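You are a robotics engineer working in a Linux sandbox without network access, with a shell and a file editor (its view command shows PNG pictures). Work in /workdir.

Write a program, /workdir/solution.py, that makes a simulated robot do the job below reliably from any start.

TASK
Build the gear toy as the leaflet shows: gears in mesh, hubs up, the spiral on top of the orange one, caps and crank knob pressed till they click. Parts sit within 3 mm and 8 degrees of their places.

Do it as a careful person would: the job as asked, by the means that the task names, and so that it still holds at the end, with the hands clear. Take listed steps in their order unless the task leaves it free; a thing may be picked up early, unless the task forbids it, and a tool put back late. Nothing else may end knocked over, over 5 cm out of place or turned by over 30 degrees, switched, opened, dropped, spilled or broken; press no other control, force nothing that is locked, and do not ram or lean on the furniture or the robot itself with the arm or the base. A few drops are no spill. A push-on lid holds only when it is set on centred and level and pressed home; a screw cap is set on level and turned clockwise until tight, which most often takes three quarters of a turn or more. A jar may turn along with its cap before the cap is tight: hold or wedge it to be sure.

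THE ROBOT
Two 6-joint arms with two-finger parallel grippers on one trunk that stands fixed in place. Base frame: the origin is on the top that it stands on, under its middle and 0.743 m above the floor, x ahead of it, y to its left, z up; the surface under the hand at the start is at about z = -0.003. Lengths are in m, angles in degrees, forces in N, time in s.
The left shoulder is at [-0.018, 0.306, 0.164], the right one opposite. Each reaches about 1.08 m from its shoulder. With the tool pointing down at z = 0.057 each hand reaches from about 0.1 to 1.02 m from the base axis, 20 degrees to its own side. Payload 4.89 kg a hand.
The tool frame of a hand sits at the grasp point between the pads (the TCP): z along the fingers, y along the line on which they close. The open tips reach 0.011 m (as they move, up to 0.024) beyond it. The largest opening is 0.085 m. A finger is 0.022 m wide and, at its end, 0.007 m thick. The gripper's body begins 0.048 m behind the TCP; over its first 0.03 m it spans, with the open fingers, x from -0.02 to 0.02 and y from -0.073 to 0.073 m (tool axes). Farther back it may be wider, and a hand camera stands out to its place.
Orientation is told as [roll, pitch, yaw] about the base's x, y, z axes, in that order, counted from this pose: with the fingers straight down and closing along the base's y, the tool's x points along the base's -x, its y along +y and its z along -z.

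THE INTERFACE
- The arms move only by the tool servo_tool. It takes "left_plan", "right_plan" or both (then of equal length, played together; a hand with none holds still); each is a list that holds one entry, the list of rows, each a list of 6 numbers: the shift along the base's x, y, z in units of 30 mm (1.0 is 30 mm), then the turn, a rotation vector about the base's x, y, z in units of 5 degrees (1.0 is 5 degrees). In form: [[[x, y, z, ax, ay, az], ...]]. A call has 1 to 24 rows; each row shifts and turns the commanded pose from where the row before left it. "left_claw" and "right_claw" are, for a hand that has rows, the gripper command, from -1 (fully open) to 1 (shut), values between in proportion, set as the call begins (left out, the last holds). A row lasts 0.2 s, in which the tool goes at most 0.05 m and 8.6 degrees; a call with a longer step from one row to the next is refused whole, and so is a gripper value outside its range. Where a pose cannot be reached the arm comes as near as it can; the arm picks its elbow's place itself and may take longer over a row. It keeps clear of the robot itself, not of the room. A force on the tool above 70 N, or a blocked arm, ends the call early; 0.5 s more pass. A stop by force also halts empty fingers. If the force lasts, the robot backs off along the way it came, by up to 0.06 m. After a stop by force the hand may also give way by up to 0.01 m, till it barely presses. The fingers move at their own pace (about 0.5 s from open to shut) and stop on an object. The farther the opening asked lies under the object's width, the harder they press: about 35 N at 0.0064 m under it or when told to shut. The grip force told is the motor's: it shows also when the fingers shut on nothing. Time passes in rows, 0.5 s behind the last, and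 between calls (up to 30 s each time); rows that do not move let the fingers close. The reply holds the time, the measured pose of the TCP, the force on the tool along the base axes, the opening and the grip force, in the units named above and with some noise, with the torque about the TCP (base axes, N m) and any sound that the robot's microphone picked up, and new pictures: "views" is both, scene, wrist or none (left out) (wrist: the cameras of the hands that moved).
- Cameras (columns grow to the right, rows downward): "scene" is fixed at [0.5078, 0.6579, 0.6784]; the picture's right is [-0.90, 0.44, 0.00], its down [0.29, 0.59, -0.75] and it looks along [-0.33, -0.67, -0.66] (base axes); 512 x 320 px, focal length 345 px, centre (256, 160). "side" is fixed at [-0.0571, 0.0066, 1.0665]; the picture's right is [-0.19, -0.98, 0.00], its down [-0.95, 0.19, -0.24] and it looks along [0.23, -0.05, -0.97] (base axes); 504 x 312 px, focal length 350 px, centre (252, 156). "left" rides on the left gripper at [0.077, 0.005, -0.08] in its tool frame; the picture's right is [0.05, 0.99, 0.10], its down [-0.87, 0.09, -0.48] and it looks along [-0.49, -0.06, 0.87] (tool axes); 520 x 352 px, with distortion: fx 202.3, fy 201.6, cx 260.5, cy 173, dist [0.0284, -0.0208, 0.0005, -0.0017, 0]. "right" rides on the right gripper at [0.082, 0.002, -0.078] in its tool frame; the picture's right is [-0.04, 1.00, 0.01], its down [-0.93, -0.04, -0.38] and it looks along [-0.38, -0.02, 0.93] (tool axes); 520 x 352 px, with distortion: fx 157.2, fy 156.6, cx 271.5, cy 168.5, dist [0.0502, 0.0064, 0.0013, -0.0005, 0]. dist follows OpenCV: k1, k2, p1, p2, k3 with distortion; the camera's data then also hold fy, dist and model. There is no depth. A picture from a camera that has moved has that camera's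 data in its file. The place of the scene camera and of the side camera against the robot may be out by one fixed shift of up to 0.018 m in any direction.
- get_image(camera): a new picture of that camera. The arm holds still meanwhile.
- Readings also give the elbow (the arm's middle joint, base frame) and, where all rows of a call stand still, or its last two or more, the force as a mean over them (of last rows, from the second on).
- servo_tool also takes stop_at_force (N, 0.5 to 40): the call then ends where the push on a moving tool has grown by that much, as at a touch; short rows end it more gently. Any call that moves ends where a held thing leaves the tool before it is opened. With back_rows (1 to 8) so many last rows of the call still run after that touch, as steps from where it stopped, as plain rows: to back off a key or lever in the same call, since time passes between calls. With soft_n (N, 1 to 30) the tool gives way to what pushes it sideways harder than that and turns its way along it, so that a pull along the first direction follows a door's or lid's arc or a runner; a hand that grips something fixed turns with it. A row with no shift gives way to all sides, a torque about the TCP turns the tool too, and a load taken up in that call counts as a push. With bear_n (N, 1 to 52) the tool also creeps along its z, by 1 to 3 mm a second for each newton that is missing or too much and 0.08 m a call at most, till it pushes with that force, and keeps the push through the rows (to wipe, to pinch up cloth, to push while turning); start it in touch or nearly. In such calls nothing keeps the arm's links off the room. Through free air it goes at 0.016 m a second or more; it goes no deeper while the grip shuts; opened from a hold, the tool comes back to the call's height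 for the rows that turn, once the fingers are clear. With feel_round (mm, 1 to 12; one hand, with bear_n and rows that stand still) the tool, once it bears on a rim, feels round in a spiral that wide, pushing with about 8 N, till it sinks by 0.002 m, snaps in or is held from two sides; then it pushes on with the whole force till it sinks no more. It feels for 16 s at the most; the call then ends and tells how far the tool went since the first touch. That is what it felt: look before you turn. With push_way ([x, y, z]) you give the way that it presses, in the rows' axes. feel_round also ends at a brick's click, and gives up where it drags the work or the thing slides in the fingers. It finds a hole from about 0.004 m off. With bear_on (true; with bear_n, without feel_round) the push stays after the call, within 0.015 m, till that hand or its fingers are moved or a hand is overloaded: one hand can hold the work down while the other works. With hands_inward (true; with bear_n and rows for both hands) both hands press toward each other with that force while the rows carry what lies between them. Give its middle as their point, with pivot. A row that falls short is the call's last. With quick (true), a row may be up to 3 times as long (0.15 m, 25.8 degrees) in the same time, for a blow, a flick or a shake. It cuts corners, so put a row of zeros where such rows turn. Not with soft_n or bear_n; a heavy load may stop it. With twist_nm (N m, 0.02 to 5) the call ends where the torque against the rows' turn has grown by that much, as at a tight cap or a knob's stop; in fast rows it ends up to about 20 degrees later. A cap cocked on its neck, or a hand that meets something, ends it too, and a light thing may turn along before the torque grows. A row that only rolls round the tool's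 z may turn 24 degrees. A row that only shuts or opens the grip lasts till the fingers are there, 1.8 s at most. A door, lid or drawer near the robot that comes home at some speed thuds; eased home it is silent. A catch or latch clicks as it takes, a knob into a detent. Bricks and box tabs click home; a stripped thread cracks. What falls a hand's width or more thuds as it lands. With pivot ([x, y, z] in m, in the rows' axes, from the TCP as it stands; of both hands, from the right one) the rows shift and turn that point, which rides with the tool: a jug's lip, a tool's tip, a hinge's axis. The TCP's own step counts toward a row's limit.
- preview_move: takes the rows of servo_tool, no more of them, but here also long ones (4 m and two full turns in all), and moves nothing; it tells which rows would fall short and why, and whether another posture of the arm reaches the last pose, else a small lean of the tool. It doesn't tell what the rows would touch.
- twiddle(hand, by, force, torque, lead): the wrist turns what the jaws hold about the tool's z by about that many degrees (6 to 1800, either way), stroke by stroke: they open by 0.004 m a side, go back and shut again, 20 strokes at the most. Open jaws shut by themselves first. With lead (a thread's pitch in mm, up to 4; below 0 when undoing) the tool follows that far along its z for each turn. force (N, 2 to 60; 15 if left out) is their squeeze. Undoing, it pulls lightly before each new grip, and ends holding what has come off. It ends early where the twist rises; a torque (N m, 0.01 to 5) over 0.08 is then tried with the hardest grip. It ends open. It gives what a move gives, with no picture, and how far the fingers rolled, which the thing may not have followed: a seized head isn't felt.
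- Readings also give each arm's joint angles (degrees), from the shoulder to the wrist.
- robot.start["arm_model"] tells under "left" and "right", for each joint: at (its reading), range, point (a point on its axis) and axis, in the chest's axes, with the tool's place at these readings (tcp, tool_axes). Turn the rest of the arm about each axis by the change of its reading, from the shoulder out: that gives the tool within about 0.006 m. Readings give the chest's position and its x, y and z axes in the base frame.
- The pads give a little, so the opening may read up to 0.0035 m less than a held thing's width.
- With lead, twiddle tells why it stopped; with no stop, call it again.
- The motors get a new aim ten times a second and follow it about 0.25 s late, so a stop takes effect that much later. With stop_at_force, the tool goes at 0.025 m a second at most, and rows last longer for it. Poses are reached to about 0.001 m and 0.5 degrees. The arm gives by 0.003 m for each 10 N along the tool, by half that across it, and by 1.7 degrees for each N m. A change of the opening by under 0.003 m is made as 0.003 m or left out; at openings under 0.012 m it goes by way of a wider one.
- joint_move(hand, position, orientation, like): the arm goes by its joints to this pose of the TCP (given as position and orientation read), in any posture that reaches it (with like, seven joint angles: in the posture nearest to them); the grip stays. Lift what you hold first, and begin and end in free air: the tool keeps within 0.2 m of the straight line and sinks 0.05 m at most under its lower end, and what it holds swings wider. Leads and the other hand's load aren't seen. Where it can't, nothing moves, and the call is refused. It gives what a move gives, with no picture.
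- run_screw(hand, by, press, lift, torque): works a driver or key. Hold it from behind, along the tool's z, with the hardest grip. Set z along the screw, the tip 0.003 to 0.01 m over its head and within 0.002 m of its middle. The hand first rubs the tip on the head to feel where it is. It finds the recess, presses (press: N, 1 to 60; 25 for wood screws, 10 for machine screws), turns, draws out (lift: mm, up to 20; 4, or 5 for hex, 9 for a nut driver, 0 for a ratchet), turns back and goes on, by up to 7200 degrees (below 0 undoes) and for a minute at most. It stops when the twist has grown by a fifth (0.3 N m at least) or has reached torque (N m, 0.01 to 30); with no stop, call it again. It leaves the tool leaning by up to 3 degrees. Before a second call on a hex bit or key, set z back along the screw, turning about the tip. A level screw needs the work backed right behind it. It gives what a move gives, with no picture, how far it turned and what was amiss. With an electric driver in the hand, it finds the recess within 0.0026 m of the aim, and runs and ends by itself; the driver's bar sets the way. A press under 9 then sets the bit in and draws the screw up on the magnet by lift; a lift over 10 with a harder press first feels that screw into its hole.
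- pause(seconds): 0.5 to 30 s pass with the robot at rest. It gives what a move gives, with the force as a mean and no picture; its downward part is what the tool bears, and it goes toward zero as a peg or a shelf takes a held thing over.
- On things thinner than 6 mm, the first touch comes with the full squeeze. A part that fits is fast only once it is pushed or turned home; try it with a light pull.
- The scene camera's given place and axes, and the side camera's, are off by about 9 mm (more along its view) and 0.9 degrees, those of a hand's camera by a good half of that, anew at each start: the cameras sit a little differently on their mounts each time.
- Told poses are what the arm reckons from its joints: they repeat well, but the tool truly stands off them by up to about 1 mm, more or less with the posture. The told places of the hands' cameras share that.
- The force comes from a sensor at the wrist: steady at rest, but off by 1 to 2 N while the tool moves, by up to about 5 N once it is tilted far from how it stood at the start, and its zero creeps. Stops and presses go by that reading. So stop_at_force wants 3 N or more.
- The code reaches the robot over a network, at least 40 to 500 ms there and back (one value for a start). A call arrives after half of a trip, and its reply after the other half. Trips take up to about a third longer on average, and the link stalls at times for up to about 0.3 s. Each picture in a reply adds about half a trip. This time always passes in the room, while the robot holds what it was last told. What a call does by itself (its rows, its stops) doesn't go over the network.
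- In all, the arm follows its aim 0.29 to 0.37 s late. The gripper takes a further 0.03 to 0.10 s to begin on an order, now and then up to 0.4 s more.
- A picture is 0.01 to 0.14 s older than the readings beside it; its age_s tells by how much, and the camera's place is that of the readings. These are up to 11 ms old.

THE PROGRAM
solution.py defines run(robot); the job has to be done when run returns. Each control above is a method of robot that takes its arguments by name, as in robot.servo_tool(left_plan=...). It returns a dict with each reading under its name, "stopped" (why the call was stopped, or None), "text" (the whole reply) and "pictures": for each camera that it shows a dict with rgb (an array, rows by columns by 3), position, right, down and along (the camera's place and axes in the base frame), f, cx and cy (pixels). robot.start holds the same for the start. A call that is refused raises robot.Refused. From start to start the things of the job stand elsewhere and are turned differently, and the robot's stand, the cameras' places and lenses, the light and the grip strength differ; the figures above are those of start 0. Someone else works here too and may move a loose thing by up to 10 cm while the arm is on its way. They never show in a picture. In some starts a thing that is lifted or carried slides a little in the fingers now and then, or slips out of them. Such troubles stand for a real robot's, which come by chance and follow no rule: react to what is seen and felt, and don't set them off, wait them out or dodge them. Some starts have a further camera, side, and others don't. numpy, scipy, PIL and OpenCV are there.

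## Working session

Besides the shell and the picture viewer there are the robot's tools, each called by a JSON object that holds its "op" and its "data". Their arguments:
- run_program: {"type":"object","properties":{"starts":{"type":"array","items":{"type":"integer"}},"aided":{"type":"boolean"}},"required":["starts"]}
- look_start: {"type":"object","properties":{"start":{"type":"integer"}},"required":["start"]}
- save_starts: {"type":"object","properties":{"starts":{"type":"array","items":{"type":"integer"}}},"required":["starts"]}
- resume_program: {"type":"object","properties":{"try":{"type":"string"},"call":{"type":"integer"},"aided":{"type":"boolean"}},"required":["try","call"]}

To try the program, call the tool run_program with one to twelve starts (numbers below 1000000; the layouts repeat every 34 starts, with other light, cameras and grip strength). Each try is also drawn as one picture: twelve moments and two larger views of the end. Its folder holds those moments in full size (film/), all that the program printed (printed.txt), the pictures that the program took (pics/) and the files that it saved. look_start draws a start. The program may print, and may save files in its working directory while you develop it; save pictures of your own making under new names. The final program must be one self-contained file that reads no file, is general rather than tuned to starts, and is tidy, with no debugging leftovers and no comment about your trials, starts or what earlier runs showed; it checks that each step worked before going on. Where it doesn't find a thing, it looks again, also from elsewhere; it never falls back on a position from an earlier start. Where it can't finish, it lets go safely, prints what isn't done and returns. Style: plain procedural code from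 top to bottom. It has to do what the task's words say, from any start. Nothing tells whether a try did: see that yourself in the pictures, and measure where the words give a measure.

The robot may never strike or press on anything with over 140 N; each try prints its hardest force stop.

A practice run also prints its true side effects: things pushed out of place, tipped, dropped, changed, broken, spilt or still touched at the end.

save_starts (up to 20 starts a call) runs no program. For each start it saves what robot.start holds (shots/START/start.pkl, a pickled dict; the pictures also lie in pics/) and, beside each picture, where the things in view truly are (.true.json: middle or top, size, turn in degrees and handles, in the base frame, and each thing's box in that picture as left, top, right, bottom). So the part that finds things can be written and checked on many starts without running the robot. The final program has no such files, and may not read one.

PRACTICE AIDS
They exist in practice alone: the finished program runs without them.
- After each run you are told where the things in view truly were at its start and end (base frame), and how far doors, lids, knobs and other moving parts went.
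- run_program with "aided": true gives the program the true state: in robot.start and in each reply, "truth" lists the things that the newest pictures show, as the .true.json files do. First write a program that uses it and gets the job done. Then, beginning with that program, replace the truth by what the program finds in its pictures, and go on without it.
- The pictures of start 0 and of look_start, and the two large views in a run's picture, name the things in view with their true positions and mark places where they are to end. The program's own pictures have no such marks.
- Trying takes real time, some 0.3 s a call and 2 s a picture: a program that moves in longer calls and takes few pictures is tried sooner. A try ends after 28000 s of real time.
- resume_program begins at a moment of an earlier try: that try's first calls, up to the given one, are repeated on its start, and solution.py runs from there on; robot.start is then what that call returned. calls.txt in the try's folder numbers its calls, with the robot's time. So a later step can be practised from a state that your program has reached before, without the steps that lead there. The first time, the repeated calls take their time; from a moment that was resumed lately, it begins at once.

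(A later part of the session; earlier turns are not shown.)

```bash
cd /workdir; cat src/a_head.py src/b_room.py
```

```text
"""Build the gear toy: five gears, the spiral disc, five caps and the crank knob.

The hand cameras survey the table and calibrate themselves on the board. Each part is then
measured from close by, picked, measured again in the fingers, set home by touch and checked.
Poses are 4x4 matrices in the base frame; lengths are in m, angles in degrees, forces in N.
"""
import re
from types import SimpleNamespace

import cv2
import numpy as np
from scipy import ndimage
from scipy.sparse.csgraph import dijkstra
from scipy.spatial.transform import Rotation

# The toy at scale 1. Axle places are in the board's frame, whose origin is the middle of its top.
BOARD, BOARD_CORNER = np.array([0.2973, 0.1468, 0.0198]), 0.0143
AXLES = np.array([[-0.0873, -0.0059], [-0.0223, 0.0316], [0.01945, -0.01825],
                  [0.0655, 0.0203], [0.1009, -0.0151]])
AXLE_HEIGHTS = [0.0295, 0.0295, 0.0295, 0.0385, 0.0295]
AXLE_RADIUS = 0.0047
GEARS = ["red", "yellow", "blue", "orange", "green"]
CLICKING, WOODEN = ["cap", "knob"], ["disc", "knob", "block", "board"]
TEETH = {"red": 20, "yellow": 10, "blue": 16, "orange": 8, "green": 12}
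MODULE = 0.005
TOOTH = np.array([[-0.0060, 0.00365], [-0.0031, 0.0034], [-0.0001, 0.0029], [0.0036, 0.00105]])
HUB_RADII = {"red": 0.0126, "yellow": 0.0126, "blue": 0.0126, "orange": 0.0143, "green": 0.0126}
PLATE_TOP, HUB_TOP, BORE_RADIUS = 0.0100, 0.0206, 0.0050
CRANK_ARM, CRANK_HOLE_RADIUS = 0.0327, 0.0039
DISC_RADIUS, DISC_TOP = 0.0248, 0.0090
SPIRAL_START, SPIRAL_GROWTH, SPIRAL_SWEEP, SPIRAL_WIDTH = 0.0060, 0.0171, -510, 0.0023
CAP_RADIUS, CAP_TOP, CAP_LIFT = 0.0104, 0.0148, 0.0008
KNOB_RADIUS, KNOB_TOP, PEG_RADIUS, PEG_LENGTH = 0.0083, 0.0333, 0.0040, 0.0073
BLOCK = np.array([0.040, 0.040, 0.013])
SHEET_RATIO, SHEET_LEAN, STAND_DEPTH = 0.707, 27.0, 0.46

# Hue, saturation and brightness (the table's is 1) of each kind of thing.
COLOURS = {"red": (0, 0.6, 0.6), "yellow": (43, 0.68, 0.85), "blue": (220, 0.62, 0.65),
           "orange": (20, 0.7, 0.7), "green": (131, 0.48, 0.48), "disc": (33, 0.36, 0.8),
           "cap": (20, 0.33, 0.42), "knob": (33, 0.39, 1.0), "block": (33, 0.38, 1.0),
           "board": (33, 0.38, 1.15), "table": (0, 0, 0.6)}
# The leaflet's coloured pictures, by which its stand is located: red, green, blue and wood.
SHEET_PRINT = ["...www.........r........w....www.bb.....",
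               "..wWWWWWww...rrrrw..wwwwWw...rrr.bb.ww..",
               "...wwwwWWw...wwwwwwwrrrwwwwwwwwwwwwwwww.",
               "................wwwwwrwwwwwww.....wwww..",
               ".........w..................w...........",
               "...........ww...........................",
               ".wwwwWw.......ggww..wwwwww....wrww..w...",
               ".....wwww..bb.wwww..ww..wwww...ww.......",
               "...b.wwww...wwwww....bb....w............",
               ".............ww.........................",
               "............wrrWWwww.....wwWWWWWwwwwwww.",
               "...........wWrrWw...wWww.wWrrWWw..wwwww.",
               "..wrrwwww..wwwWWwbb.wwww.wrrrrwbbb.wgww.",
               "..wwrw...........wwwwww..wWWrWw...wwwww.",
               "........................................"]
PRINT_TINTS = {".": (0, 0), "w": (0.1, 0.15), "W": (0.2, 0.25), "r": (0.45, 0.03),
               "g": (-0.15, 0.15), "b": (-0.12, -0.2)}

# The robot. The left arm is the mirror image of the right one.
MIRROR = {"left": np.array([1.0, -1.0, 1.0]), "right": np.ones(3)}
OTHER = {"left": "right", "right": "left"}
UP, DOWN = np.array([0.0, 0.0, 1.0]), [0, 0, -1]
ALL_ROUND = np.arange(0, 360, 10)
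SHOULDER = np.array([0.06, -0.42, 0.164])
UPPER_ARM, FOREARM, WRIST_STEP, WRIST_TO_TCP = 0.425, 0.392, 0.1, 0.242
JOINT_LOW = np.array([-110, -70, 12, -55, 20, -168])
JOINT_HIGH = np.array([110, 100, 161, 265, 160, 168])
LINK_RADII = np.array([0.06, 0.06, 0.05, 0.055, 0.038, 0.04, 0.04, 0.04])
PARK_JOINTS = np.array([-5.0, -25.0, 78.0, 53.0, 90.0, 0.0])
PARKINGS = [PARK_JOINTS, np.array([30.0, 0.0, 20.0, 20.0, 90.0, 0.0]), np.array([80.0, 0.0, 15.0, 15.0, 90.0, 0.0])]
MAX_OPENING = 0.085
ROW_UNITS = np.array([0.03, 0.03, 0.03, 5, 5, 5])
GIVE_PER_NEWTON = 0.0003
UNSEEN_LEAFLET_X, UNSEEN_WALL_Y, TABLE_WIDTH = 0.37, -0.53, 1.2
TABLE_CORNERS = (-0.08, -0.74), (0.74, 0.74)
TRAVEL_FLOOR, HOVER, PLACE_HOVER = 0.06, 0.08, 0.055
PAD_HALF, TIP_GAP, RELEASE, SEATED = 0.011, 0.0018, 0.006, 0.0022
LEAST_QUALITY = {**dict.fromkeys(GEARS, 0.28), "disc": 0.52, "cap": 0.3, "knob": 0.35}
SLACKS = (0.0, 0.005, 0.012)
MAX_STAGES = 12


class Setback(Exception):
    """A step did not work; the caller may look again and retry."""


# ---------------------------------------------------------------- geometry

def shifted(x=0.0, y=0.0, z=0.0):
    """Translation(s) as 4x4 matrices."""
    x, y, z = np.broadcast_arrays(x, y, z)
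    pose = np.tile(np.eye(4), x.shape + (1, 1))
    pose[..., :3, 3] = np.stack([x, y, z], -1)
    return pose


def turned(x=0.0, y=0.0, z=0.0):
    """Rotation vector(s) in degrees as 4x4 matrices."""
    vector = np.stack(np.broadcast_arrays(x, y, z), -1).astype(float)
    pose = np.tile(np.eye(4), vector.shape[:-1] + (1, 1))
    matrices = Rotation.from_rotvec(vector.reshape(-1, 3), degrees=True).as_matrix()
    pose[..., :3, :3] = matrices.reshape(vector.shape + (3,))
    return pose


def inverse(pose):
    return np.linalg.inv(pose)


def carried(pose, points):
    """Points of a frame, given in its parent's frame."""
    return points @ np.swapaxes(pose[..., :3, :3], -1, -2) + pose[..., None, :3, 3]


def tool_down(yaw, lean):
    """Tool orientation; a positive lean lifts the camera side and keeps the jaws level."""
    return turned(z=yaw) @ turned(y=lean) @ turned(y=180)


def difference(start, end):
    """Shift and rotation vector that lead from one pose to another."""
    turn = Rotation.from_matrix(end[..., :3, :3] @ np.swapaxes(start[..., :3, :3], -1, -2))
    return np.concatenate([end[..., :3, 3] - start[..., :3, 3], turn.as_rotvec(degrees=True)], -1)


def length(vectors):
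    return np.linalg.norm(vectors, axis=-1)


def dot(a, b):
    return (a * b).sum(-1)


def heading(vector):
    return np.degrees(np.arctan2(vector[1], vector[0]))


def wrapped(angle, period=360.0):
    return (angle + period / 2) % period - period / 2


def tilt_of(pose):
    return np.degrees(np.arccos(np.clip(pose[..., 2, 2], -1, 1)))


def most_like(poses, pose):
    """The one of these poses that is turned least from a given one."""
    return poses[length(difference(poses, pose)[:, 3:]).argmin()]


def changed(thing, **fields):
    """A copy of a record with some other fields."""
    return SimpleNamespace(**{**vars(thing), **fields})


def combinations(*axes):
    """Every combination of the given values, one flat array per axis."""
    return [a.ravel() for a in np.meshgrid(*axes, indexing="ij")]


def ring(radius, z, x=0.0, y=0.0, count=28):
    angle = np.arange(count) * 2 * np.pi / count
    return np.c_[x + radius * np.cos(angle), y + radius * np.sin(angle), np.full(count, z)]


def segment_distance(a, b, c, d):
    """Distance between the segments a-b and c-d."""
    u, v, w = b - a, d - c, a - c
    uu, uv, vv, uw, vw = dot(u, u) + 1e-12, dot(u, v), dot(v, v) + 1e-12, dot(u, w), dot(v, w)
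    s = np.clip((uv * vw - vv * uw) / (uu * vv - uv * uv + 1e-14), 0, 1)
    t = np.clip((uv * s + vw) / vv, 0, 1)
    s = np.clip((uv * t - uw) / uu, 0, 1)
    return length(w + s[..., None] * u - t[..., None] * v)


def solid_distance(points, solid):
    """Signed distance of points to a solid: (round?, middle, half sizes)."""
    is_round, middle, half = solid
    local = np.abs(points - middle)
    if is_round:
        excess = np.stack([length(local[..., :2]) - half[0], local[..., 2] - half[2]], -1)
    else:
        excess = local - half
    return length(np.maximum(excess, 0)) + np.minimum(excess.max(-1), 0)


def cylinder(radius, bottom, top, x=0.0, y=0.0):
    return True, np.array([x, y, (bottom + top) / 2]), np.array([radius, radius, (top - bottom) / 2])


def box(size, x=0.0, y=0.0, z=0.0):
    return False, np.array([x, y, z]), np.array(size) / 2


# ---------------------------------------------------------------- the robot's shape

def arm_shape(hand, joints):
    """Tool pose and the end points of the eight link capsules at these joint angles."""
    q = np.radians(np.moveaxis(np.asarray(joints, float), -1, 0))[..., None]
    ahead = np.cos(q[0]) * [1, 0, 0] + np.sin(q[0]) * [0, 1, 0]
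    side = np.cross(UP, ahead)
    upper = np.sin(q[1]) * ahead + np.cos(q[1]) * UP
    fore = np.sin(q[1] + q[2]) * ahead + np.cos(q[1] + q[2]) * UP
    pitch = q[1] + q[2] - q[3]
    step = np.cos(pitch) * ahead - np.sin(pitch) * UP
    z = np.cross(side, step) * np.sin(q[4]) + side * np.cos(q[4])
    x = -step * np.cos(q[5]) - np.cross(z, step) * np.sin(q[5])
    column = SHOULDER + 0 * side
    shoulder = column + 0.138 * side
    elbow = shoulder + UPPER_ARM * upper - 0.131 * side
    wrist1 = elbow + FOREARM * fore
    wrist2 = wrist1 + 0.127 * side
    wrist3 = wrist2 + WRIST_STEP * step
    spans = [(column, UP, -0.1, 0.02), (shoulder, side, -0.1, 0.02), (shoulder, upper, 0, 0.4),
             (elbow, side, 0.02, 0.14), (elbow, fore, 0.01, 0.39), (wrist1, side, -0.02, 0.12),
             (wrist2, step, -0.01, 0.11), (wrist3, z, -0.02, 0.06)]
    mirror = MIRROR[hand]
    starts = np.stack([p + a * way for p, way, a, _ in spans], -2) * mirror
    ends = np.stack([p + b * way for p, way, _, b in spans], -2) * mirror
    pose = shifted(*np.moveaxis((wrist3 + WRIST_TO_TCP * z) * mirror, -1, 0))
    pose[..., :3, :3] = np.stack([x * mirror, np.cross(z * mirror, x * mirror), z * mirror], -1)
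    return pose, starts, ends


def joints_for(hand, pose):
    """Joint angles of the elbow-up posture for a tool pose; NaN where it is out of reach."""
    x, z, place = (pose[..., :3, k] * MIRROR[hand] for k in (0, 2, 3))
    wrist = place - WRIST_TO_TCP * z - SHOULDER
    with np.errstate(invalid="ignore", divide="ignore"):
        pan = np.arctan2(wrist[..., 1], wrist[..., 0]) - np.arcsin(0.134 / length(wrist[..., :2]))
        ahead = np.stack([np.cos(pan), np.sin(pan), 0 * pan], -1)
        pitch = np.arctan2(-dot(z, ahead), -z[..., 2])
        step = np.cos(pitch)[..., None] * ahead - np.sin(pitch)[..., None] * UP
        wrist = wrist - WRIST_STEP * step
        out, high = dot(wrist, ahead), wrist[..., 2]
        elbow = np.arccos((out ** 2 + high ** 2 - UPPER_ARM ** 2 - FOREARM ** 2)
                          / (2 * UPPER_ARM * FOREARM))
        lift = np.arctan2(out, high) - np.arctan2(FOREARM * np.sin(elbow),
                                                  UPPER_ARM + FOREARM * np.cos(elbow))
        bend = np.arccos(dot(z, np.cross(UP, ahead)))
    roll = np.arctan2(-dot(np.cross(z, step), x), -dot(step, x))
    return np.degrees(np.stack([pan, lift, elbow, lift + elbow - pitch, bend, roll], -1))


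def tip_reach(opening):
    """How far the fingertips reach beyond the TCP at this opening."""
    return np.sqrt(0.0575 ** 2 - (opening / 2 - 0.0057) ** 2) - 0.033


def hand_spheres(opening):
    """Rows of x, y, z, radius and the margin that the robot keeps from itself (tool frame)."""
    tip, half = tip_reach(opening), opening / 2
    swing = 0.57 - np.arcsin((half - 0.0057) / 0.0575)
    rows = [[0, 0, z, 0.04, 0.02] for z in (-0.095, -0.125, -0.155)]
    rows += [[0.083, 0, -0.095, 0.028, -0.007], [0.05, 0, -0.115, 0.015, 0]]
    for s in (1, -1):
        for x in (-0.0085, -0.003, 0.003, 0.0085):
            rows += [[x, s * (half + 0.0035), tip - 0.003, 0.0035, 0.007]]
        for x in (-0.007, 0.007):
            rows += [[x, s * (half + 0.0045), tip - 0.011, 0.0045, 0.007],
                     [x, s * (half + 0.007), tip - 0.02, 0.005, 0.007],
                     [x, s * (half + 0.008), tip - 0.031, 0.0075, 0.007]]
        rows += [[0, s * (half + 0.01), tip - 0.044, 0.014, 0.008],
                 [0, s * (half + 0.02), tip - 0.052, 0.014, 0.008],
                 [0, s * (half / 2 + 0.012), tip - 0.07, 0.02, 0.002],
                 [0, s * (0.025 + 0.032 * np.cos(swing)), 0.032 * np.sin(swing) - 0.083, 0.015, 0.007]]
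    return np.array(rows)


MAST = (np.array([0.0, 0.0, 0.09]), np.array([-0.16, 0.0, 0.7]), 0.018)
MAST_FOOT = cylinder(0.05, -0.1, 0.048)
MAST_BRACKET = box([0.19, 0.048, 0.02], x=-0.022, z=0.11)
BRACKET_ENDS = np.array([[-0.1, 0, 0.11], [0.055, 0, 0.11]])
BASE_PLATES = [box([0.19, 0.19, 0.024], *(SHOULDER * m)[:2]) for m in MIRROR.values()]


def self_clearance(job, hand, joints, opening):
    """Room left between an arm at these joint angles (n x 6) and the rest of the robot."""
    pose, starts, ends = arm_shape(hand, joints)
    spheres = hand_spheres(opening)
    centres = carried(pose, spheres[:, :3])
    a, b = np.concatenate([starts, centres], 1), np.concatenate([ends, centres], 1)
    radii = np.r_[LINK_RADII + 0.0205, spheres[:, 3] + spheres[:, 4]]

    def gap(first, c, d, radius):
        return (segment_distance(a[:, first:], b[:, first:], c, d) - radii[first:] - radius).min(1)

    gaps = [gap(first, starts[:, [k]], ends[:, [k]], radii[k] - slack)
            for k, first, slack in ((0, 4, 0), (1, 5, 0), (2, 5, 0), (4, 8, 0.015))]
    gaps.append(gap(2, *MAST))
    other = job.pose[OTHER[hand]]
    _, other_starts, other_ends = arm_shape(OTHER[hand], joints_for(OTHER[hand], other))
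    gaps += [gap(2, other_starts[k], other_ends[k], radii[k]) for k in range(8)]
    gaps.append(gap(2, *carried(other, np.array([[0.02, 0, -0.12], [0.01, 0, -0.05]])), 0.1))
    feet = [cylinder(radius, bottom, 0.083, *(SHOULDER * m)[:2])
            for m in MIRROR.values() for radius, bottom in ((0.08, -0.1), (0.095, 0.025))]
    gaps += [(solid_distance(centres, solid) - radii[8:]).min(1) for solid in feet + [MAST_FOOT]]
    gaps.append(0.002 * np.minimum(joints - JOINT_LOW, JOINT_HIGH - joints).min(1))
    return np.nan_to_num(np.min(gaps, 0), nan=-1.0)


# ---------------------------------------------------------------- the room's shape

def outer_radius(kind):
    if kind in TEETH:
        return TEETH[kind] * MODULE / 2 + TOOTH[-1, 0]
    return {"disc": DISC_RADIUS, "cap": CAP_RADIUS, "knob": KNOB_RADIUS}[kind]


def tiers(job, kind):
    """A part as stacked cylinders (radius, bottom, top); the last one is where it is gripped."""
    if kind in TEETH:
        rows = [[outer_radius(kind), 0, PLATE_TOP], [HUB_RADII[kind], PLATE_TOP, HUB_TOP]]
    else:
        rows = {"disc": [[DISC_RADIUS, 0, DISC_TOP]], "cap": [[CAP_RADIUS, 0, CAP_TOP]],
                "knob": [[PEG_RADIUS, -PEG_LENGTH, 0], [KNOB_RADIUS, 0, KNOB_TOP]]}[kind]
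    return np.array(rows) * job.scale


def resting(job, kind):
    """How a part usually lies on the table, about the middle of its footprint."""
    if kind != "knob":
        return np.eye(4)
    return shifted(-0.45 * KNOB_TOP * job.scale, 0, KNOB_RADIUS * job.scale) @ turned(y=90)


def widest_tier(job, kind):
    return max(tiers(job, kind), key=lambda tier: tier[0])


def middle_of(job, kind):
    """The frame in the middle of a part's bulk, in the part's own frame."""
    return shifted(z=widest_tier(job, kind)[1:].mean())


def astray(job, part):
    """Whether a loose part has tumbled over, or lies on something else than the table."""
    usual = shifted(z=job.table) @ resting(job, part.kind)
    return abs(tilt_of(part.pose) - tilt_of(usual)) > 12 or abs(part.pose[2, 3] - usual[2, 3]) > 0.004


def sheet_pose(foot):
    """Frame of the leaflet's printed face, from the frame of the middle of its lower edge."""
    return foot @ turned(x=90 - SHEET_LEAN)


def table_depth(job):
    """How far ahead the table is known to go, in the wall's frame: to the back of the leaflet."""
    return (inverse(job.wall) @ job.leaflet.pose @ shifted(y=job.leaflet.width * STAND_DEPTH))[0, 3]


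def obstacles(job, handled=None):
    """Everything that the arms must keep off, as (pose, solid), but for a part that is being handled."""
    solids = [(np.eye(4), MAST_BRACKET), (job.wall, box([4, 1, 4], y=-0.505)),
              (job.wall, box([4, 1, 0.2], y=TABLE_WIDTH + 0.56))]
    if job.leaflet is None:
        solids.append((sheet_pose(shifted(UNSEEN_LEAFLET_X) @ turned(z=-90)),
                       box([0.8, 0.32, 0.3], y=0.16, z=-0.15)))
    else:
        width, height = job.leaflet.width, job.leaflet.width * SHEET_RATIO
        solids.append((sheet_pose(job.leaflet.pose),
                       box([width + 0.02, height + 0.02, 0.308], y=height / 2, z=-0.15)))
        solids.append((job.wall, box([1, 4, 4], x=table_depth(job) + 0.51)))
    if job.board is not None:
        size = BOARD * job.scale
        solids.append((job.board, box(size, z=-size[2] / 2)))
        solids += [(job.board, cylinder(AXLE_RADIUS, 0, top * job.scale, *place * job.scale))
                   for place, top in zip(AXLES, AXLE_HEIGHTS)]
    if job.block is not None:
        solids.append((job.block, box(BLOCK, z=BLOCK[2] / 2)))
    for part in job.parts:
        if part.pose is not None and (handled is None or part.name != handled.name):
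            solids += [(part.pose, cylinder(*tier)) for tier in tiers(job, part.kind)]
    return solids


def room_at(points, solids):
    """Distance from each point to the nearest solid."""
    room = np.ones(points.shape[:-1])
    for place, solid in solids:
        room = np.minimum(room, solid_distance(carried(inverse(place), points), solid))
    return room


def beside_board(job, points):
    """How far points lie outside the board's outline, at whatever height."""
    return room_at(points, [(job.board, box([*BOARD[:2] * job.scale, 1]))])


def load_spheres(job, kind, in_hand):
    """Spheres (x, y, z, radius in the tool frame) that stand for a held part."""
    centres = np.concatenate([ring(radius - 0.004, z, count=14) for radius, bottom, top in tiers(job, kind)
                              for z in (bottom + 0.004, top - 0.004)])
    return np.c_[carried(in_hand, centres), np.full(len(centres), 0.005)]


def room_clearance(job, hand, joints, opening, solids, load=None, floor=-0.02):
    """Room left between an arm and the solids; fingers and load stay `floor` above the table."""
    pose, starts, ends = arm_shape(hand, joints)
    spheres = hand_spheres(opening)[:, :4]
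    if load is not None:
        spheres = np.r_[spheres, load]
    centres, radii = [carried(pose, spheres[:, :3])], [spheres[:, 3]]
    for link, count in ((1, 2), (3, 2), (4, 7), (5, 3), (6, 3), (7, 2)):
        share = np.linspace(0, 1, count)[:, None]
        centres.append(starts[:, [link]] * (1 - share) + ends[:, [link]] * share)
        radii.append(np.full(count, LINK_RADII[link]))
    centres, radii = np.concatenate(centres, 1), 1.3 * np.concatenate(radii)
    gaps = centres[..., 2] - job.table - np.where(radii < 0.02, floor, max(floor, 0))
    return np.nan_to_num((np.minimum(gaps, room_at(centres, solids)) - radii).min(1), nan=-1.0)


def clearance(job, hand, poses, opening, solids, load=None, floor=-0.02):
    """Room left at each of these tool poses; negative where a pose cannot be taken."""
    joints = joints_for(hand, poses)
    room = np.full(len(poses), -1.0)
    valid = ((joints > JOINT_LOW) & (joints < JOINT_HIGH)).all(1)
    if valid.any():
        room[valid] = self_clearance(job, hand, joints[valid], opening)
        valid = room > -0.01
    if valid.any():
        room[valid] = np.minimum(room[valid], room_clearance(job, hand, joints[valid], opening,
                                                             solids, load, floor))
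    return room
```

```bash
cd /workdir; cat src/c_move.py src/g_stray.py
```

```text
# ---------------------------------------------------------------- moving

def note(job, reply):
    """Keep the readings of a reply."""
    job.reply = reply
    job.clicked |= bool(re.search("heard:.*(snap|click)", reply.get("text", "")))
    for hand in MIRROR:
        if hand + "_position" in reply:
            pose = shifted(*reply[hand + "_position"])
            pose[:3, :3] = Rotation.from_euler("xyz", reply[hand + "_orientation"],
                                               degrees=True).as_matrix()
            job.pose[hand] = pose @ turned(y=180)
            job.width[hand] = reply[hand + "_width"]
    return reply


def servo(job, hand, steps, opening=None, **options):
    """Run steps (shift in m, turn in degrees) in one call; tell why it stopped, if it did."""
    options[hand + "_plan"] = [(np.reshape(steps, (-1, 6)) / ROW_UNITS).tolist()]
    if opening is not None:
        options[hand + "_claw"] = float(np.clip(1 - 2 * opening / MAX_OPENING, -1, 1))
    stopped = note(job, job.robot.servo_tool(**options))["stopped"]
    if job.held is not None and job.width[job.held.hand] < 0.6 * job.held.width:
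        name, job.held = job.held.part.name, None
        raise Setback("the %s slipped out of the fingers" % name)
    if "out of reach" in job.reply["text"]:
        job.barred[hand].append(job.pose[hand])
        raise Setback("the %s arm fell short of a pose" % hand)
    return stopped


def rest(job, hand, rows=2, **options):
    return servo(job, hand, np.zeros((rows, 6)), **options)


def split(step, pace):
    """A step as equal rows of at most `pace` metres."""
    count = int(np.ceil(max(length(step[:3]) / pace, length(step[3:]) / 6, 1)))
    return np.tile(step / min(count, 22), (min(count, 22), 1))


def slide(job, hand, goal, pace=0.02, **options):
    """Move straight to a pose nearby."""
    return servo(job, hand, split(difference(job.pose[hand], goal), pace), **options)


def rise(job, hand, height, pace=0.02, **options):
    """Move straight up, or down for a negative height."""
    return servo(job, hand, split(np.array([0, 0, height, 0, 0, 0]), pace), **options)


def lower(job, hand, depth, force=5.0, pace=0.002):
    """Go straight down till something is touched; tell whether that happened."""
    return rise(job, hand, -depth, pace, stop_at_force=force) is not None


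def trim(job, hand, goal):
    """Take up the last error, in the whole millimetres and half degrees that the arm resolves."""
    grain = np.array([0.001, 0.001, 0.001, 0.5, 0.5, 0.5])
    for _ in range(3):
        error = difference(job.pose[hand], goal) / grain
        step = np.where(np.abs(error) > 0.6, np.round(error), 0)
        if not step.any():
            break
        servo(job, hand, np.r_[split(step * grain, 0.01), np.zeros((1, 6))])


def poise(job, hand, goal):
    """Stand exactly at a pose in free air, and from here on feel for a push and listen for a click."""
    trim(job, hand, goal)
    job.idle_force, job.clicked = job.reply[hand + "_ft_force"][2], False


def bear(job, hand, force, steps=np.zeros((2, 6)), **options):
    """Push down with a force, all through these steps and a little longer."""
    servo(job, hand, np.r_[steps, np.zeros((4, 6))], bear_n=float(np.clip(force + job.idle_force, 1, 52)),
          push_way=DOWN, **options)


def gap_to(job, hand, tool):
    """How far a hand stands above a tool pose."""
    return job.pose[hand][2, 3] - tool[2, 3]


def between(a, b, spacing):
    return np.linspace(a, b, int(np.abs(b - a).max() / spacing) + 2)


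def find_path(job, hand, goal, opening, load, margin):
    """Joint-space corners of a free path to a pose, if any: the shortest way through a lazy roadmap."""
    solids = obstacles(job)

    def room(joints):
        return np.c_[self_clearance(job, hand, joints, opening),
                     room_clearance(job, hand, joints, opening, solids, load),
                     room_clearance(job, hand, joints, opening, [], load, TRAVEL_FLOOR)]

    poses = np.array([job.pose[hand], goal])
    ends = joints_for(hand, poses)
    if np.isnan(ends).any():
        raise Setback("a pose is out of reach")
    needed = np.minimum(room(ends).min(0) - 0.002, margin)
    lifted = joints_for(hand, shifted(z=[[0.04], [0.1], [0.2], [0.3]]) @ poses).reshape(-1, 6)
    seeds = np.r_[ends, lifted[~np.isnan(lifted).any(1)], [PARK_JOINTS]]
    mixed = np.r_[job.random.dirichlet(np.full(len(seeds), 0.25), 100) @ seeds, np.repeat(ends, 25, 0)]
    mixed += job.random.normal(0, 14, mixed.shape) * job.random.random((len(mixed), 1))
    nodes = np.r_[seeds, mixed]
    nodes = nodes[(room(nodes) >= needed).all(1)]
    cost = length((nodes[:, None] - nodes) * [1, 1, 1, 0.6, 0.6, 0.3]) + 3
    free = set()
    for _ in range(1200):
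        previous = dijkstra(cost, indices=1, return_predecessors=True)[1]
        if previous[0] < 0:
            break
        route = [0]
        while route[-1] != 1:
            route.append(previous[route[-1]])
        for a, b in zip(route, route[1:]):
            if (a, b) not in free and (room(between(nodes[a], nodes[b], 2.0)) < needed).any():
                cost[a, b] = cost[b, a] = 0
                break
            free.add((a, b))
        else:
            return nodes[route]
    return None


def path_steps(hand, corners, pace):
    """Rows that follow a joint-space path, slower at both of its ends."""
    joints = np.concatenate([between(a, b, 0.1) for a, b in zip(corners, corners[1:])])
    poses = arm_shape(hand, joints)[0]
    fine = difference(poses[:-1], poses[1:])
    effort = np.max([length(fine[:, :3]) / pace, length(fine[:, 3:]) / 7.8,
                     np.abs(np.diff(joints, axis=0)).max(1) / 10], 0)
    progress = np.r_[0, np.cumsum(effort)]
    shares = np.r_[0, 0.5, np.ones(int(progress[-1])), 0.5].cumsum()
    picked = np.round(np.interp(shares / shares[-1] * progress[-1], progress, np.arange(len(poses))))
    poses = poses[picked.astype(int)]
    return difference(poses[:-1], poses[1:])


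def in_reach(job, hand, steps):
    """Ask the robot whether it can follow these steps."""
    try:
        reply = job.robot.preview_move(**{hand + "_plan": [(steps / ROW_UNITS).tolist()]})
    except job.robot.Refused:
        return False
    return "fall short" not in reply["text"]


def travel(job, hand, goal, opening=None):
    """Move through free air to a pose, round whatever is in the way."""
    load = None
    if job.held is not None and job.held.hand == hand:
        load, opening = load_spheres(job, job.held.part.kind, job.held.pose), None
    for margin in (0.015, 0.015, 0.01, 0.01, 0.005, 0.005):
        corners = find_path(job, hand, goal, max(opening or 0, job.width[hand]), load, margin)
        if corners is None:
            continue
        steps = path_steps(hand, corners, 0.045 if load is None else 0.035)
        for chunk in np.array_split(steps, -(-len(steps) // 24)):
            if not in_reach(job, hand, chunk):
                break
            stopped = servo(job, hand, chunk, opening)
            if stopped:
                job.barred[hand].append(goal)
                raise Setback("a move was stopped: " + stopped)
        else:
            if length(difference(job.pose[hand], goal)[:3]) < 0.005:
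                return
    job.barred[hand].append(goal)
    raise Setback("the arm cannot get to a pose")


def failures_near(job, hand, poses):
    """About how often the arm has failed to get to a pose like each of these."""
    return sum(np.exp(-np.square((poses - barred) * [3, 3, 3, 7]).sum((1, 2))) for barred in job.barred[hand])


def park(job, hand, joints=PARK_JOINTS):
    goal = arm_shape(hand, joints)[0]
    if length(difference(job.pose[hand], goal)[:3]) > 0.01:
        travel(job, hand, goal)


# ---------------------------------------------------------------- parts that have gone astray

def colour_views(job, views, part):
    """The views, showing only where the part's colour is, apart from known things of a like colour."""
    kin = WOODEN if part.kind in WOODEN else [part.kind]
    known = [carried(job.board, axle.points * job.scale) for axle in contours_of("board", range(len(AXLES)))[1:]]
    sheet = np.stack(combinations(np.linspace(-0.5, 0.5, 9), [0, SHEET_RATIO], [0]), -1) * job.leaflet.width
    known += [carried(sheet_pose(job.leaflet.pose), sheet[k:k + 4]) for k in range(0, 16, 2)]
    if job.block is not None:
        known.append(carried(job.block, 1.1 * contours_of("block")[0].points))
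    for other in job.parts:
        if other.kind in kin and other is not part and other.pose is not None:
            known += hulls_of(job, other.kind, other.pose)
    masks = []
    for view in views:
        own, least = (np.min([colour_misfit(kind, view.smooth) for kind in kinds], 0) for kinds in (kin, COLOURS))
        alike = (own < np.minimum(least + 1.5, 16)) & ~silhouette(job, view, known)
        masks.append(changed(view, rgb=cv2.GaussianBlur(np.float32(alike), (0, 0), 1.5)[..., None]))
    return masks


def colour_peaks(job, views, part):
    """Poses of a part at the few spots on and off the toy that show most of its colour."""
    views, size = colour_views(job, views, part), outer_radius(part.kind)
    charts = [table_map(job, views, *TABLE_CORNERS, 0.005, height) for height in (0.01, 0.022, 0.034, 0.046)]
    alike = np.array([chart.rgb[..., 0] * chart.seen for chart in charts])
    spread = np.array([0, 1, 1]) * size / charts[0].cell
    merit = ndimage.gaussian_filter(alike, 0.5 * spread) - ndimage.gaussian_filter(alike, 1.5 * spread)
    points, merit = np.array([chart.points for chart in charts])[merit > 0], merit[merit > 0]
    merit *= room_at(points, obstacles(job, part)) > 0.003
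    over, peaks = beside_board(job, points) < 0.02, []
    for zone in (over, ~over, over, ~over, over):
        best = (merit * zone).argmax()
        peaks.append((merit[best], shifted(*points[best]) @ inverse(middle_of(job, part.kind))))
        merit *= length(points[:, :2] - points[best, :2]) > size + 0.025
    return [pose for height, pose in sorted(peaks, key=lambda peak: -peak[0]) if height > 0.01]


def pose_in(job, views, part, guess):
    """How a part lies near a guessed pose, any way up, by its colour and then its edges; None if it is not there."""
    middle, masks = middle_of(job, part.kind), colour_views(job, views, part)
    radius, bottom, top = widest_tier(job, part.kind)
    inside = 0.8 * lathed([(radius, (bottom - top) / 2), (radius / 2, 0), (radius, (top - bottom) / 2)])[::2]
    points = np.r_[inside, ring(radius + 0.004, 0, count=len(inside))]
    centre = (guess @ middle)[:3, 3]

    def frames(values):
        return shifted(*(centre + values[:, :3]).T) @ turned(*values[:, 3:].T)

    def colour_match(middles):
        inner, outer = blend(job, masks, carried(middles, points))[0].reshape(-1, 2, len(inside)).mean(-1).T
        return inner - 0.5 * outer

    ranges = [(-0.045, 0.045), (-0.045, 0.045), (max(job.table + 0.004 - centre[2], -0.02), 0.02), (-90, 90), (-90, 90)]
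    rough = frames(best_guess(job, lambda guesses: colour_match(frames(guesses)), ranges)[0][None])[0]
    level = shifted(*rough[:3, 3])
    middles = np.r_[rough @ turned(y=[0, 180]), level @ turned(y=[0, 180])]
    if part.kind in CLICKING:
        middles = np.r_[middles, level @ turned(z=ALL_ROUND[::4]) @ turned(y=90)]
    middles = np.concatenate([guess @ middle @ turned(y=[0, 180]), *(shifted(z=[[-0.004], [0], [0.004]]) @ middles)])
    poses = np.concatenate(middles[:, None] @ phases(part.kind)) @ inverse(middle)
    result = best_fit(job, views, any_edges(part.kind), poses, ANYHOW)
    result = fit(job, views, any_edges(part.kind), result.pose, ANYHOW, (2, 1.5))
    job.debug = (result.quality, colour_match(result.pose @ middle)[0], result.pose, rough)
    if not convincing(part, result) or colour_match(result.pose @ middle) < 0.25:
        return None
    return turn_to_hole(job, views, result.pose) if part.kind == "red" else result.pose


def examine(job, part, guess):
    """Look at a place from all round and note how the part lies there; tell whether it does."""
    hand = "left" if guess[1, 3] > 0 else "right"
    park(job, OTHER[hand])
    views = [look_at(job, hand, guess[:3, 3], yaw * MIRROR[hand][1], -20, 0.17) for yaw in (-90, 0, 90, 170)]
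    part.pose = pose_in(job, views, part, guess)
    if part.pose is None:
        return False
    if astray(job, part):
        lowest = np.concatenate(hulls_of(job, part.kind, part.pose))[:, 2].min()
        part.pose = shifted(z=max(job.table - lowest, 0)) @ part.pose
    else:
        yaw = heading(part.pose[:, 2 if part.kind == "knob" else 0])
        middle = (part.pose @ middle_of(job, part.kind))[:2, 3]
        level = shifted(*middle, job.table) @ turned(z=yaw) @ resting(job, part.kind)
        part.pose = settle(job, views, part.kind, level[None]).pose
    return True


def recover(job, views, part):
    """After a setback, find out how a part and its loose twins lie; one that has gone astray is due first."""
    seat = seats(job, part)[0]
    for twin in loose_twins(job, part):
        guesses = [twin.pose] * (twin.pose is not None) + colour_peaks(job, views, twin) + [seat]
        if any(examine(job, twin, guess) for guess in guesses) and astray(job, twin):
            part.pose, twin.pose = twin.pose, part.pose
    if part.pose is not None:
        local = inverse(seat) @ part.pose
        proud = 0.008 if part.kind in CLICKING else SEATED
        if length(local[:2, 3]) < 0.003 and abs(local[2, 3]) < proud and tilt_of(local) < 12:
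            part.pose = seat @ turned(z=heading(local[:, 0]))
            part.placed, part.done = True, part.kind not in CLICKING
```

```bash
cd /workdir; cat src/h_work.py
```

```text
# ---------------------------------------------------------------- picking

def find_near(job, view, part):
    """Find a loose part in a close picture, round where it was last seen."""
    middle = (part.pose @ inverse(resting(job, part.kind)))[:2, 3]
    margin = length(footprint(part.kind)[0]).max() + 0.02
    chart = table_map(job, [view], middle - margin, middle + margin, 0.001, 0.009)
    shifts = [sighting.pose[:2, 3] - middle for sighting in sightings(job, chart, part.kind)[:2]]
    poses = [part.pose] + [shifted(*shift) @ part.pose for shift in shifts if length(shift) < 0.01]
    return settle(job, [view], part.kind, np.array(poses)).pose


def convincing(part, result):
    """Whether a fit shows a part; poor pictures are borne with more, the more often it went wrong."""
    return result.quality > LEAST_QUALITY[part.kind] * max(0.93 ** part.setbacks, 0.75)


def aim_at_part(job, part, plan, search):
    """Measure a part on the table again from where the hand is; give the planned grip on it."""
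    if not astray(job, part):
        view = look(job, plan.hand)
        result = fit(job, [view], contours_of(part.kind), find_near(job, view, part) if search else part.pose, ON_TABLE)
        if not convincing(part, result):
            raise Setback("the %s is not where it was" % part.name)
        part.pose = result.pose
    return most_like(grip_poses(job, part), plan.pick)


def measure_in_hand(job, view):
    """Measure how the held part sits in the fingers: about as it was gripped, or slid down from there."""
    held, part, views = job.held, job.held.part, [changed(view, open=view.past_fingers)]
    lines, poses = any_edges(part.kind), view.tool @ held.pose @ phases(part.kind)
    lowered = np.concatenate(shifted(z=-0.003 * np.arange(1, 5))[:, None] @ poses)
    steady = best_fit(job, views, lines, poses, [0.001, 0.001, 0, 0, 0, 3], reaches=(3, 2, 1.5))
    slid = best_fit(job, views, lines, lowered, [0.0003, 0.0003, 0.003, 1, 1, 3])
    has_slid = slid.quality > steady.quality + 0.16 and slid.pose[2, 3] < steady.pose[2, 3] - 0.001
    result = slid if has_slid and (part.kind not in CLICKING or steady.quality < 0.35) else steady
    held.doubts += part.kind not in CLICKING
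    if convincing(part, result):
        held.pose, held.doubts = inverse(view.tool) @ result.pose, 0
    if held.doubts > 1 + part.setbacks:
        raise Setback("the %s has shifted in the fingers" % part.name)


def pick(job, part, plan):
    hand = plan.hand
    park(job, OTHER[hand], plan.parking)
    travel(job, hand, backed(plan.pick, HOVER, plan.slanted), plan.opening)
    grip = aim_at_part(job, part, plan, search=True)
    if slide(job, hand, backed(grip, 0.025, plan.slanted), 0.005, stop_at_force=6):
        raise Setback("the hand met something over the " + part.name)
    grip = aim_at_part(job, part, plan, search=False)
    way_out = difference(grip, backed(grip, 1, plan.slanted))
    trim(job, hand, backed(grip, 0.025, plan.slanted))
    touched = servo(job, hand, split(-0.025 * way_out, 0.004), stop_at_force=5)
    if touched and length(difference(job.pose[hand], grip)[:3]) > 0.0015:
        raise Setback("the fingers met something on the way to the " + part.name)
    rest(job, hand, 3, opening=0)
    if abs(job.width[hand] - grip_width(job, part)) > 0.004:
        raise Setback("the fingers missed the " + part.name)
    in_hand = inverse(job.pose[hand]) @ part.pose
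    in_hand[1, 3] = 0
    job.held = SimpleNamespace(hand=hand, part=part, width=job.width[hand], pose=in_hand, doubts=0)
    part.pose = None
    servo(job, hand, split(HOVER * way_out, 0.015))


# ---------------------------------------------------------------- placing

def carry_over(job, goals):
    """Carry the held part over the handiest of these poses; give the tool pose that sets it there."""
    held = job.held
    tools = goals @ inverse(held.pose)
    for slack in SLACKS:
        costs = approach_cost(job, held.hand, tools, held.width + RELEASE, obstacles(job), PLACE_HOVER, slack)
        if np.isfinite(costs.min()):
            travel(job, held.hand, shifted(z=PLACE_HOVER) @ tools[costs.argmin()])
            return tools[costs.argmin()]
    raise Setback("there is no room to set the %s down" % held.part.name)


def let_go(job):
    hand, width, job.held = job.held.hand, job.held.width, None
    rest(job, hand, 3, opening=min(width + RELEASE, MAX_OPENING))
    rise(job, hand, PLACE_HOVER, 0.012)


def lay_down(job, goals):
    """Lay the held part on the table, in the handiest of these poses."""
    held = job.held
    tool = carry_over(job, goals)
    lower(job, held.hand, PLACE_HOVER + 0.012, 4, 0.003)
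    held.part.pose = tool @ held.pose
    let_go(job)


def set_right(job, release):
    """Let the held stray settle on the table from this tool pose, and see how it has come to lie."""
    held = job.held
    travel(job, held.hand, backed(release, PLACE_HOVER, True))
    slide(job, held.hand, release, 0.004, stop_at_force=5)
    job.held = None
    rest(job, held.hand, 4, opening=min(held.width + 2 * RELEASE, MAX_OPENING))
    slide(job, held.hand, backed(release, PLACE_HOVER, True), 0.006)
    rise(job, held.hand, PLACE_HOVER)
    middle = (release @ held.pose @ middle_of(job, held.part.kind))[:2, 3]
    held.part.pose = shifted(*middle, job.table) @ resting(job, held.part.kind)
    if not examine(job, held.part, held.part.pose):
        raise Setback("the %s has rolled away" % held.part.name)


def aim_at_seat(job, tool):
    """Look at the toy and the held part; give the tool pose that brings the two together."""
    view = look(job, job.held.hand)
    measure_in_hand(job, view)
    measure_toy(job, [view])
    return most_like(seats(job, job.held.part) @ inverse(job.held.pose), tool)


def slip_onto_axle(job, tool):
    """Lower the held part down its axle, feeling for the way where it catches on the tip or on teeth."""
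    hand, part = job.held.hand, job.held.part
    for attempt in range(4):
        lower(job, hand, gap_to(job, hand, tool) + 0.003, 8 if attempt else 5)
        if gap_to(job, hand, tool) < SEATED or job.clicked:
            return
        if attempt == 0:
            bear(job, hand, 10)
        elif part.kind in TEETH and gap_to(job, hand, tool) < PLATE_TOP + SEATED:
            sway = 70 / TEETH[part.kind] * np.sin(np.linspace(0, 2 * np.pi, 17))
            wiggle(job, np.outer(sway, UP), 4)
        elif attempt == 1:
            bear(job, hand, 10, feel_round=3)
    raise Setback("the %s does not go onto its axle" % part.name)


def wiggle(job, turns, force):
    """Bear down on the held part while it goes through these turns about its lower end."""
    hand = job.held.hand
    end = job.pose[hand] @ job.held.pose @ shifted(z=tiers(job, job.held.part.kind)[0][1])
    steps = np.diff(turns, axis=0)
    bear(job, hand, force, np.c_[0 * steps, steps], pivot=(end[:3, 3] - job.pose[hand][:3, 3]).tolist())


def touch_height(job, hand, above):
    """The hand's height at which what it holds bears on the thing below this pose."""
    rise(job, hand, max(-gap_to(job, hand, above), 0), 0.005)
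    trim(job, hand, above)
    lower(job, hand, 0.014, 4)
    bear(job, hand, 6)
    return job.pose[hand][2, 3]


def start_peg(job, above):
    """Find the crank hole, where the knob's peg sinks lower than beside it, and rock the peg in."""
    hand = job.held.hand
    beside = touch_height(job, hand, shifted(*0.005 * named(job, "red").pose[:3, 0]) @ above)
    for offset in np.r_[[np.zeros(3)], ring(0.002, 0, count=6), ring(0.004, 0, count=10)]:
        sunk = beside - touch_height(job, hand, shifted(*offset) @ above)
        if not job.clicked and (sunk > 0.0003 or not offset.any()):
            wiggle(job, np.r_[[np.zeros(3)], ring(3, 0, count=8), ring(3, 0, count=8), [np.zeros(3)]], 12)
        if job.clicked or job.pose[hand][2, 3] < beside - 0.0009:
            return
    raise Setback("the knob does not find its hole")


def place(job):
    """Set the held part on the toy and let go; a cap is pushed home with the fingers if it goes."""
    hand, part = job.held.hand, job.held.part
    measure_in_hand(job, look(job, hand))
    tool = aim_at_seat(job, carry_over(job, seats(job, part)))
    if part.kind == "knob":
        entry = PEG_LENGTH * job.scale + 0.005
    else:
        entry = job.board[2, 3] + AXLE_HEIGHTS[part.axle] * job.scale - seats(job, part)[0, 2, 3] + 0.005
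    slide(job, hand, shifted(z=entry) @ tool, 0.005, stop_at_force=6)
    tool = aim_at_seat(job, tool)
    poise(job, hand, shifted(z=entry) @ tool)
    if part.kind == "knob":
        start_peg(job, shifted(z=entry) @ tool)
    else:
        slip_onto_axle(job, tool)
        dragged = difference(tool, job.pose[hand])[:2]
        if length(dragged) > 0.002:
            move_toy(job, shifted(*0.7 * dragged) @ job.board)
    for force in (15, 25):
        if part.kind == "cap" and not job.clicked:
            bear(job, hand, force)
    rise(job, hand, GIVE_PER_NEWTON * max(job.reply[hand + "_ft_force"][2] - job.idle_force - 2, 0), 0.002)
    part.pose, part.placed = most_like(seats(job, part), job.pose[hand] @ job.held.pose), True
    let_go(job)
    if job.clicked or part.kind not in CLICKING:
        check_seated(job, [look(job, hand)], part)


def check_seated(job, views, part):
    """See that a part lies flat on its seat, and note how it is turned."""
    measure_toy(job, views, (8, 5, 3))
    result = best_fit(job, views, any_edges(part.kind), part.pose @ phases(part.kind), [0.001, 0.001, 0.001, 0, 0, 4],
                      reaches=(3, 2, 1.5))
    error = difference(part.pose, result.pose)
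    if part.kind not in CLICKING and not (convincing(part, result) and length(error[:3]) < 0.003):
        raise Setback("the %s does not sit in its place" % part.name)
    part.pose, part.done = part.pose @ turned(z=error[5]), True


def press(job, part):
    """Press a cap or the knob with shut fingertips till it clicks or stands home under a firm push."""
    tools = part.pose @ shifted(z=tiers(job, part.kind)[-1][2]) @ tool_down(ALL_ROUND, 0) @ shifted(z=-tip_reach(0))
    for hand in sorted(MIRROR, key=lambda side: length(difference(job.pose[side], part.pose)[:3])):
        park(job, OTHER[hand])
        costs = approach_cost(job, hand, tools, 0, obstacles(job, part), PLACE_HOVER, 0.003)
        if np.isfinite(costs.min()):
            break
    else:
        raise Setback("there is no room to press the " + part.name)
    on_top = inverse(part.pose) @ tools[costs.argmin()]
    travel(job, hand, shifted(z=0.03) @ part.pose @ on_top, 0)
    measure_toy(job, [look(job, hand)], (8, 5, 3))
    tool = part.pose @ on_top
    poise(job, hand, shifted(z=0.03) @ tool)
    if lower(job, hand, 0.034, 4):
        for force in (10, 20, 30, 40, 52, 52):
            if not job.clicked:
                bear(job, hand, force, np.zeros((2, 6)) + difference(job.pose[hand], tool) * [0.5, 0.5, 0, 0, 0, 0])
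    gap = gap_to(job, hand, tool)
    rise(job, hand, PLACE_HOVER)
    part.done = job.clicked or abs(gap) < 0.0012
    if not part.done:
        part.placed = 0 < gap < 0.005
        raise Setback("the %s did not click home" % part.name)


# ---------------------------------------------------------------- the job

def fetch_stray(job, part):
    """Put a part that has gone astray back on the table; a cap that is upside down goes on its side first."""
    wanted = 90 if part.kind == "knob" or (part.kind == "cap" and tilt_of(part.pose) > 125) else 0
    for slack in SLACKS:
        plan = plan_righting(job, part, ways_to_grip(job, part, slack), wanted)
        if plan is not None:
            pick(job, part, plan)
            set_right(job, plan.release)
            return
    raise Setback("the %s cannot be gripped where it fell" % part.name)


def fetch(job, part):
    """Take a part or one of its twins from the table to the toy, or to a handier spot if need be."""
    twins = [twin for twin in loose_twins(job, part) if twin.pose is not None and not astray(job, twin)]
    for slack in SLACKS:
        for twin in twins:
            part.pose, twin.pose = twin.pose, part.pose
            ways = ways_to_grip(job, part, slack)
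            plan = plan_transfer(job, part, ways, seats(job, part), slack)
            if plan is not None:
                pick(job, part, plan)
                place(job)
                return
        plan = plan_detour(job, part, ways)
        if plan is not None:
            pick(job, part, plan)
            lay_down(job, plan.goals)
            return
    raise Setback("the %s cannot be gripped where it lies" % part.name)


def install(job, part):
    """Take a part one stage on towards its place."""
    if part.pose is None:
        raise Setback("the %s was not found" % part.name)
    if part.done:
        return
    if part.placed:
        press(job, part)
    elif astray(job, part):
        fetch_stray(job, part)
    else:
        fetch(job, part)


def free_hands(job):
    """Lift the hands clear, and lay what one of them holds on a free spot of the table."""
    for hand in MIRROR:
        short = job.table + 0.13 - job.pose[hand][2, 3]
        if short > 0 and job.held is None:
            rest(job, hand, opening=min(job.width[hand] + RELEASE, MAX_OPENING))
        if short > 0:
            rise(job, hand, short, 0.01)
    if job.held is not None:
        part = job.held.part
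        spots = [spot @ turned(z=ALL_ROUND) for spot in free_spots(job, part)[:2 + 2 * part.setbacks]]
        lay_down(job, np.concatenate(spots) @ resting(job, part.kind))


def build(job):
    """Install the parts in their order; after a setback, look at everything anew."""
    current = False
    for part in job.parts:
        for _ in range(MAX_STAGES):
            try:
                if not current:
                    free_hands(job)
                    views = survey(job)
                    if part.setbacks and not part.placed:
                        recover(job, views, part)
                current = True
                install(job, part)
            except (Setback, job.robot.Refused) as setback:
                print("Setback:", setback)
                current = False
                part.placed &= part.kind in CLICKING
                part.setbacks += 1
            if part.done:
                break
        else:
            return


def run(robot):
    job = SimpleNamespace(
        robot=robot, random=np.random.default_rng(0), reply=None, pose={}, width={}, held=None,
        clicked=False, idle_force=0.0, barred={hand: [] for hand in MIRROR},
        mount=TOLD_MOUNTS, greys={hand: [] for hand in MIRROR}, surveys=0,
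        calibrated=False, table=-0.003, scale=0.97, wall=shifted(y=UNSEEN_WALL_Y), leaflet=None, board=None,
        block=None, parts=parts_list())
    note(job, robot.start)
    for hand in MIRROR:
        slide(job, hand, shifted(-0.03, 0, max(0.03, 0.37 - job.pose[hand][2, 3])) @ job.pose[hand], 0.04)
    build(job)
    try:
        free_hands(job)
        for hand in MIRROR:
            park(job, hand)
    except (Setback, robot.Refused) as setback:
        print("Setback:", setback)
    missing = [part.name for part in job.parts if not part.done]
    print("Not done: " + ", ".join(missing) if missing else "The gear toy is built.")
```

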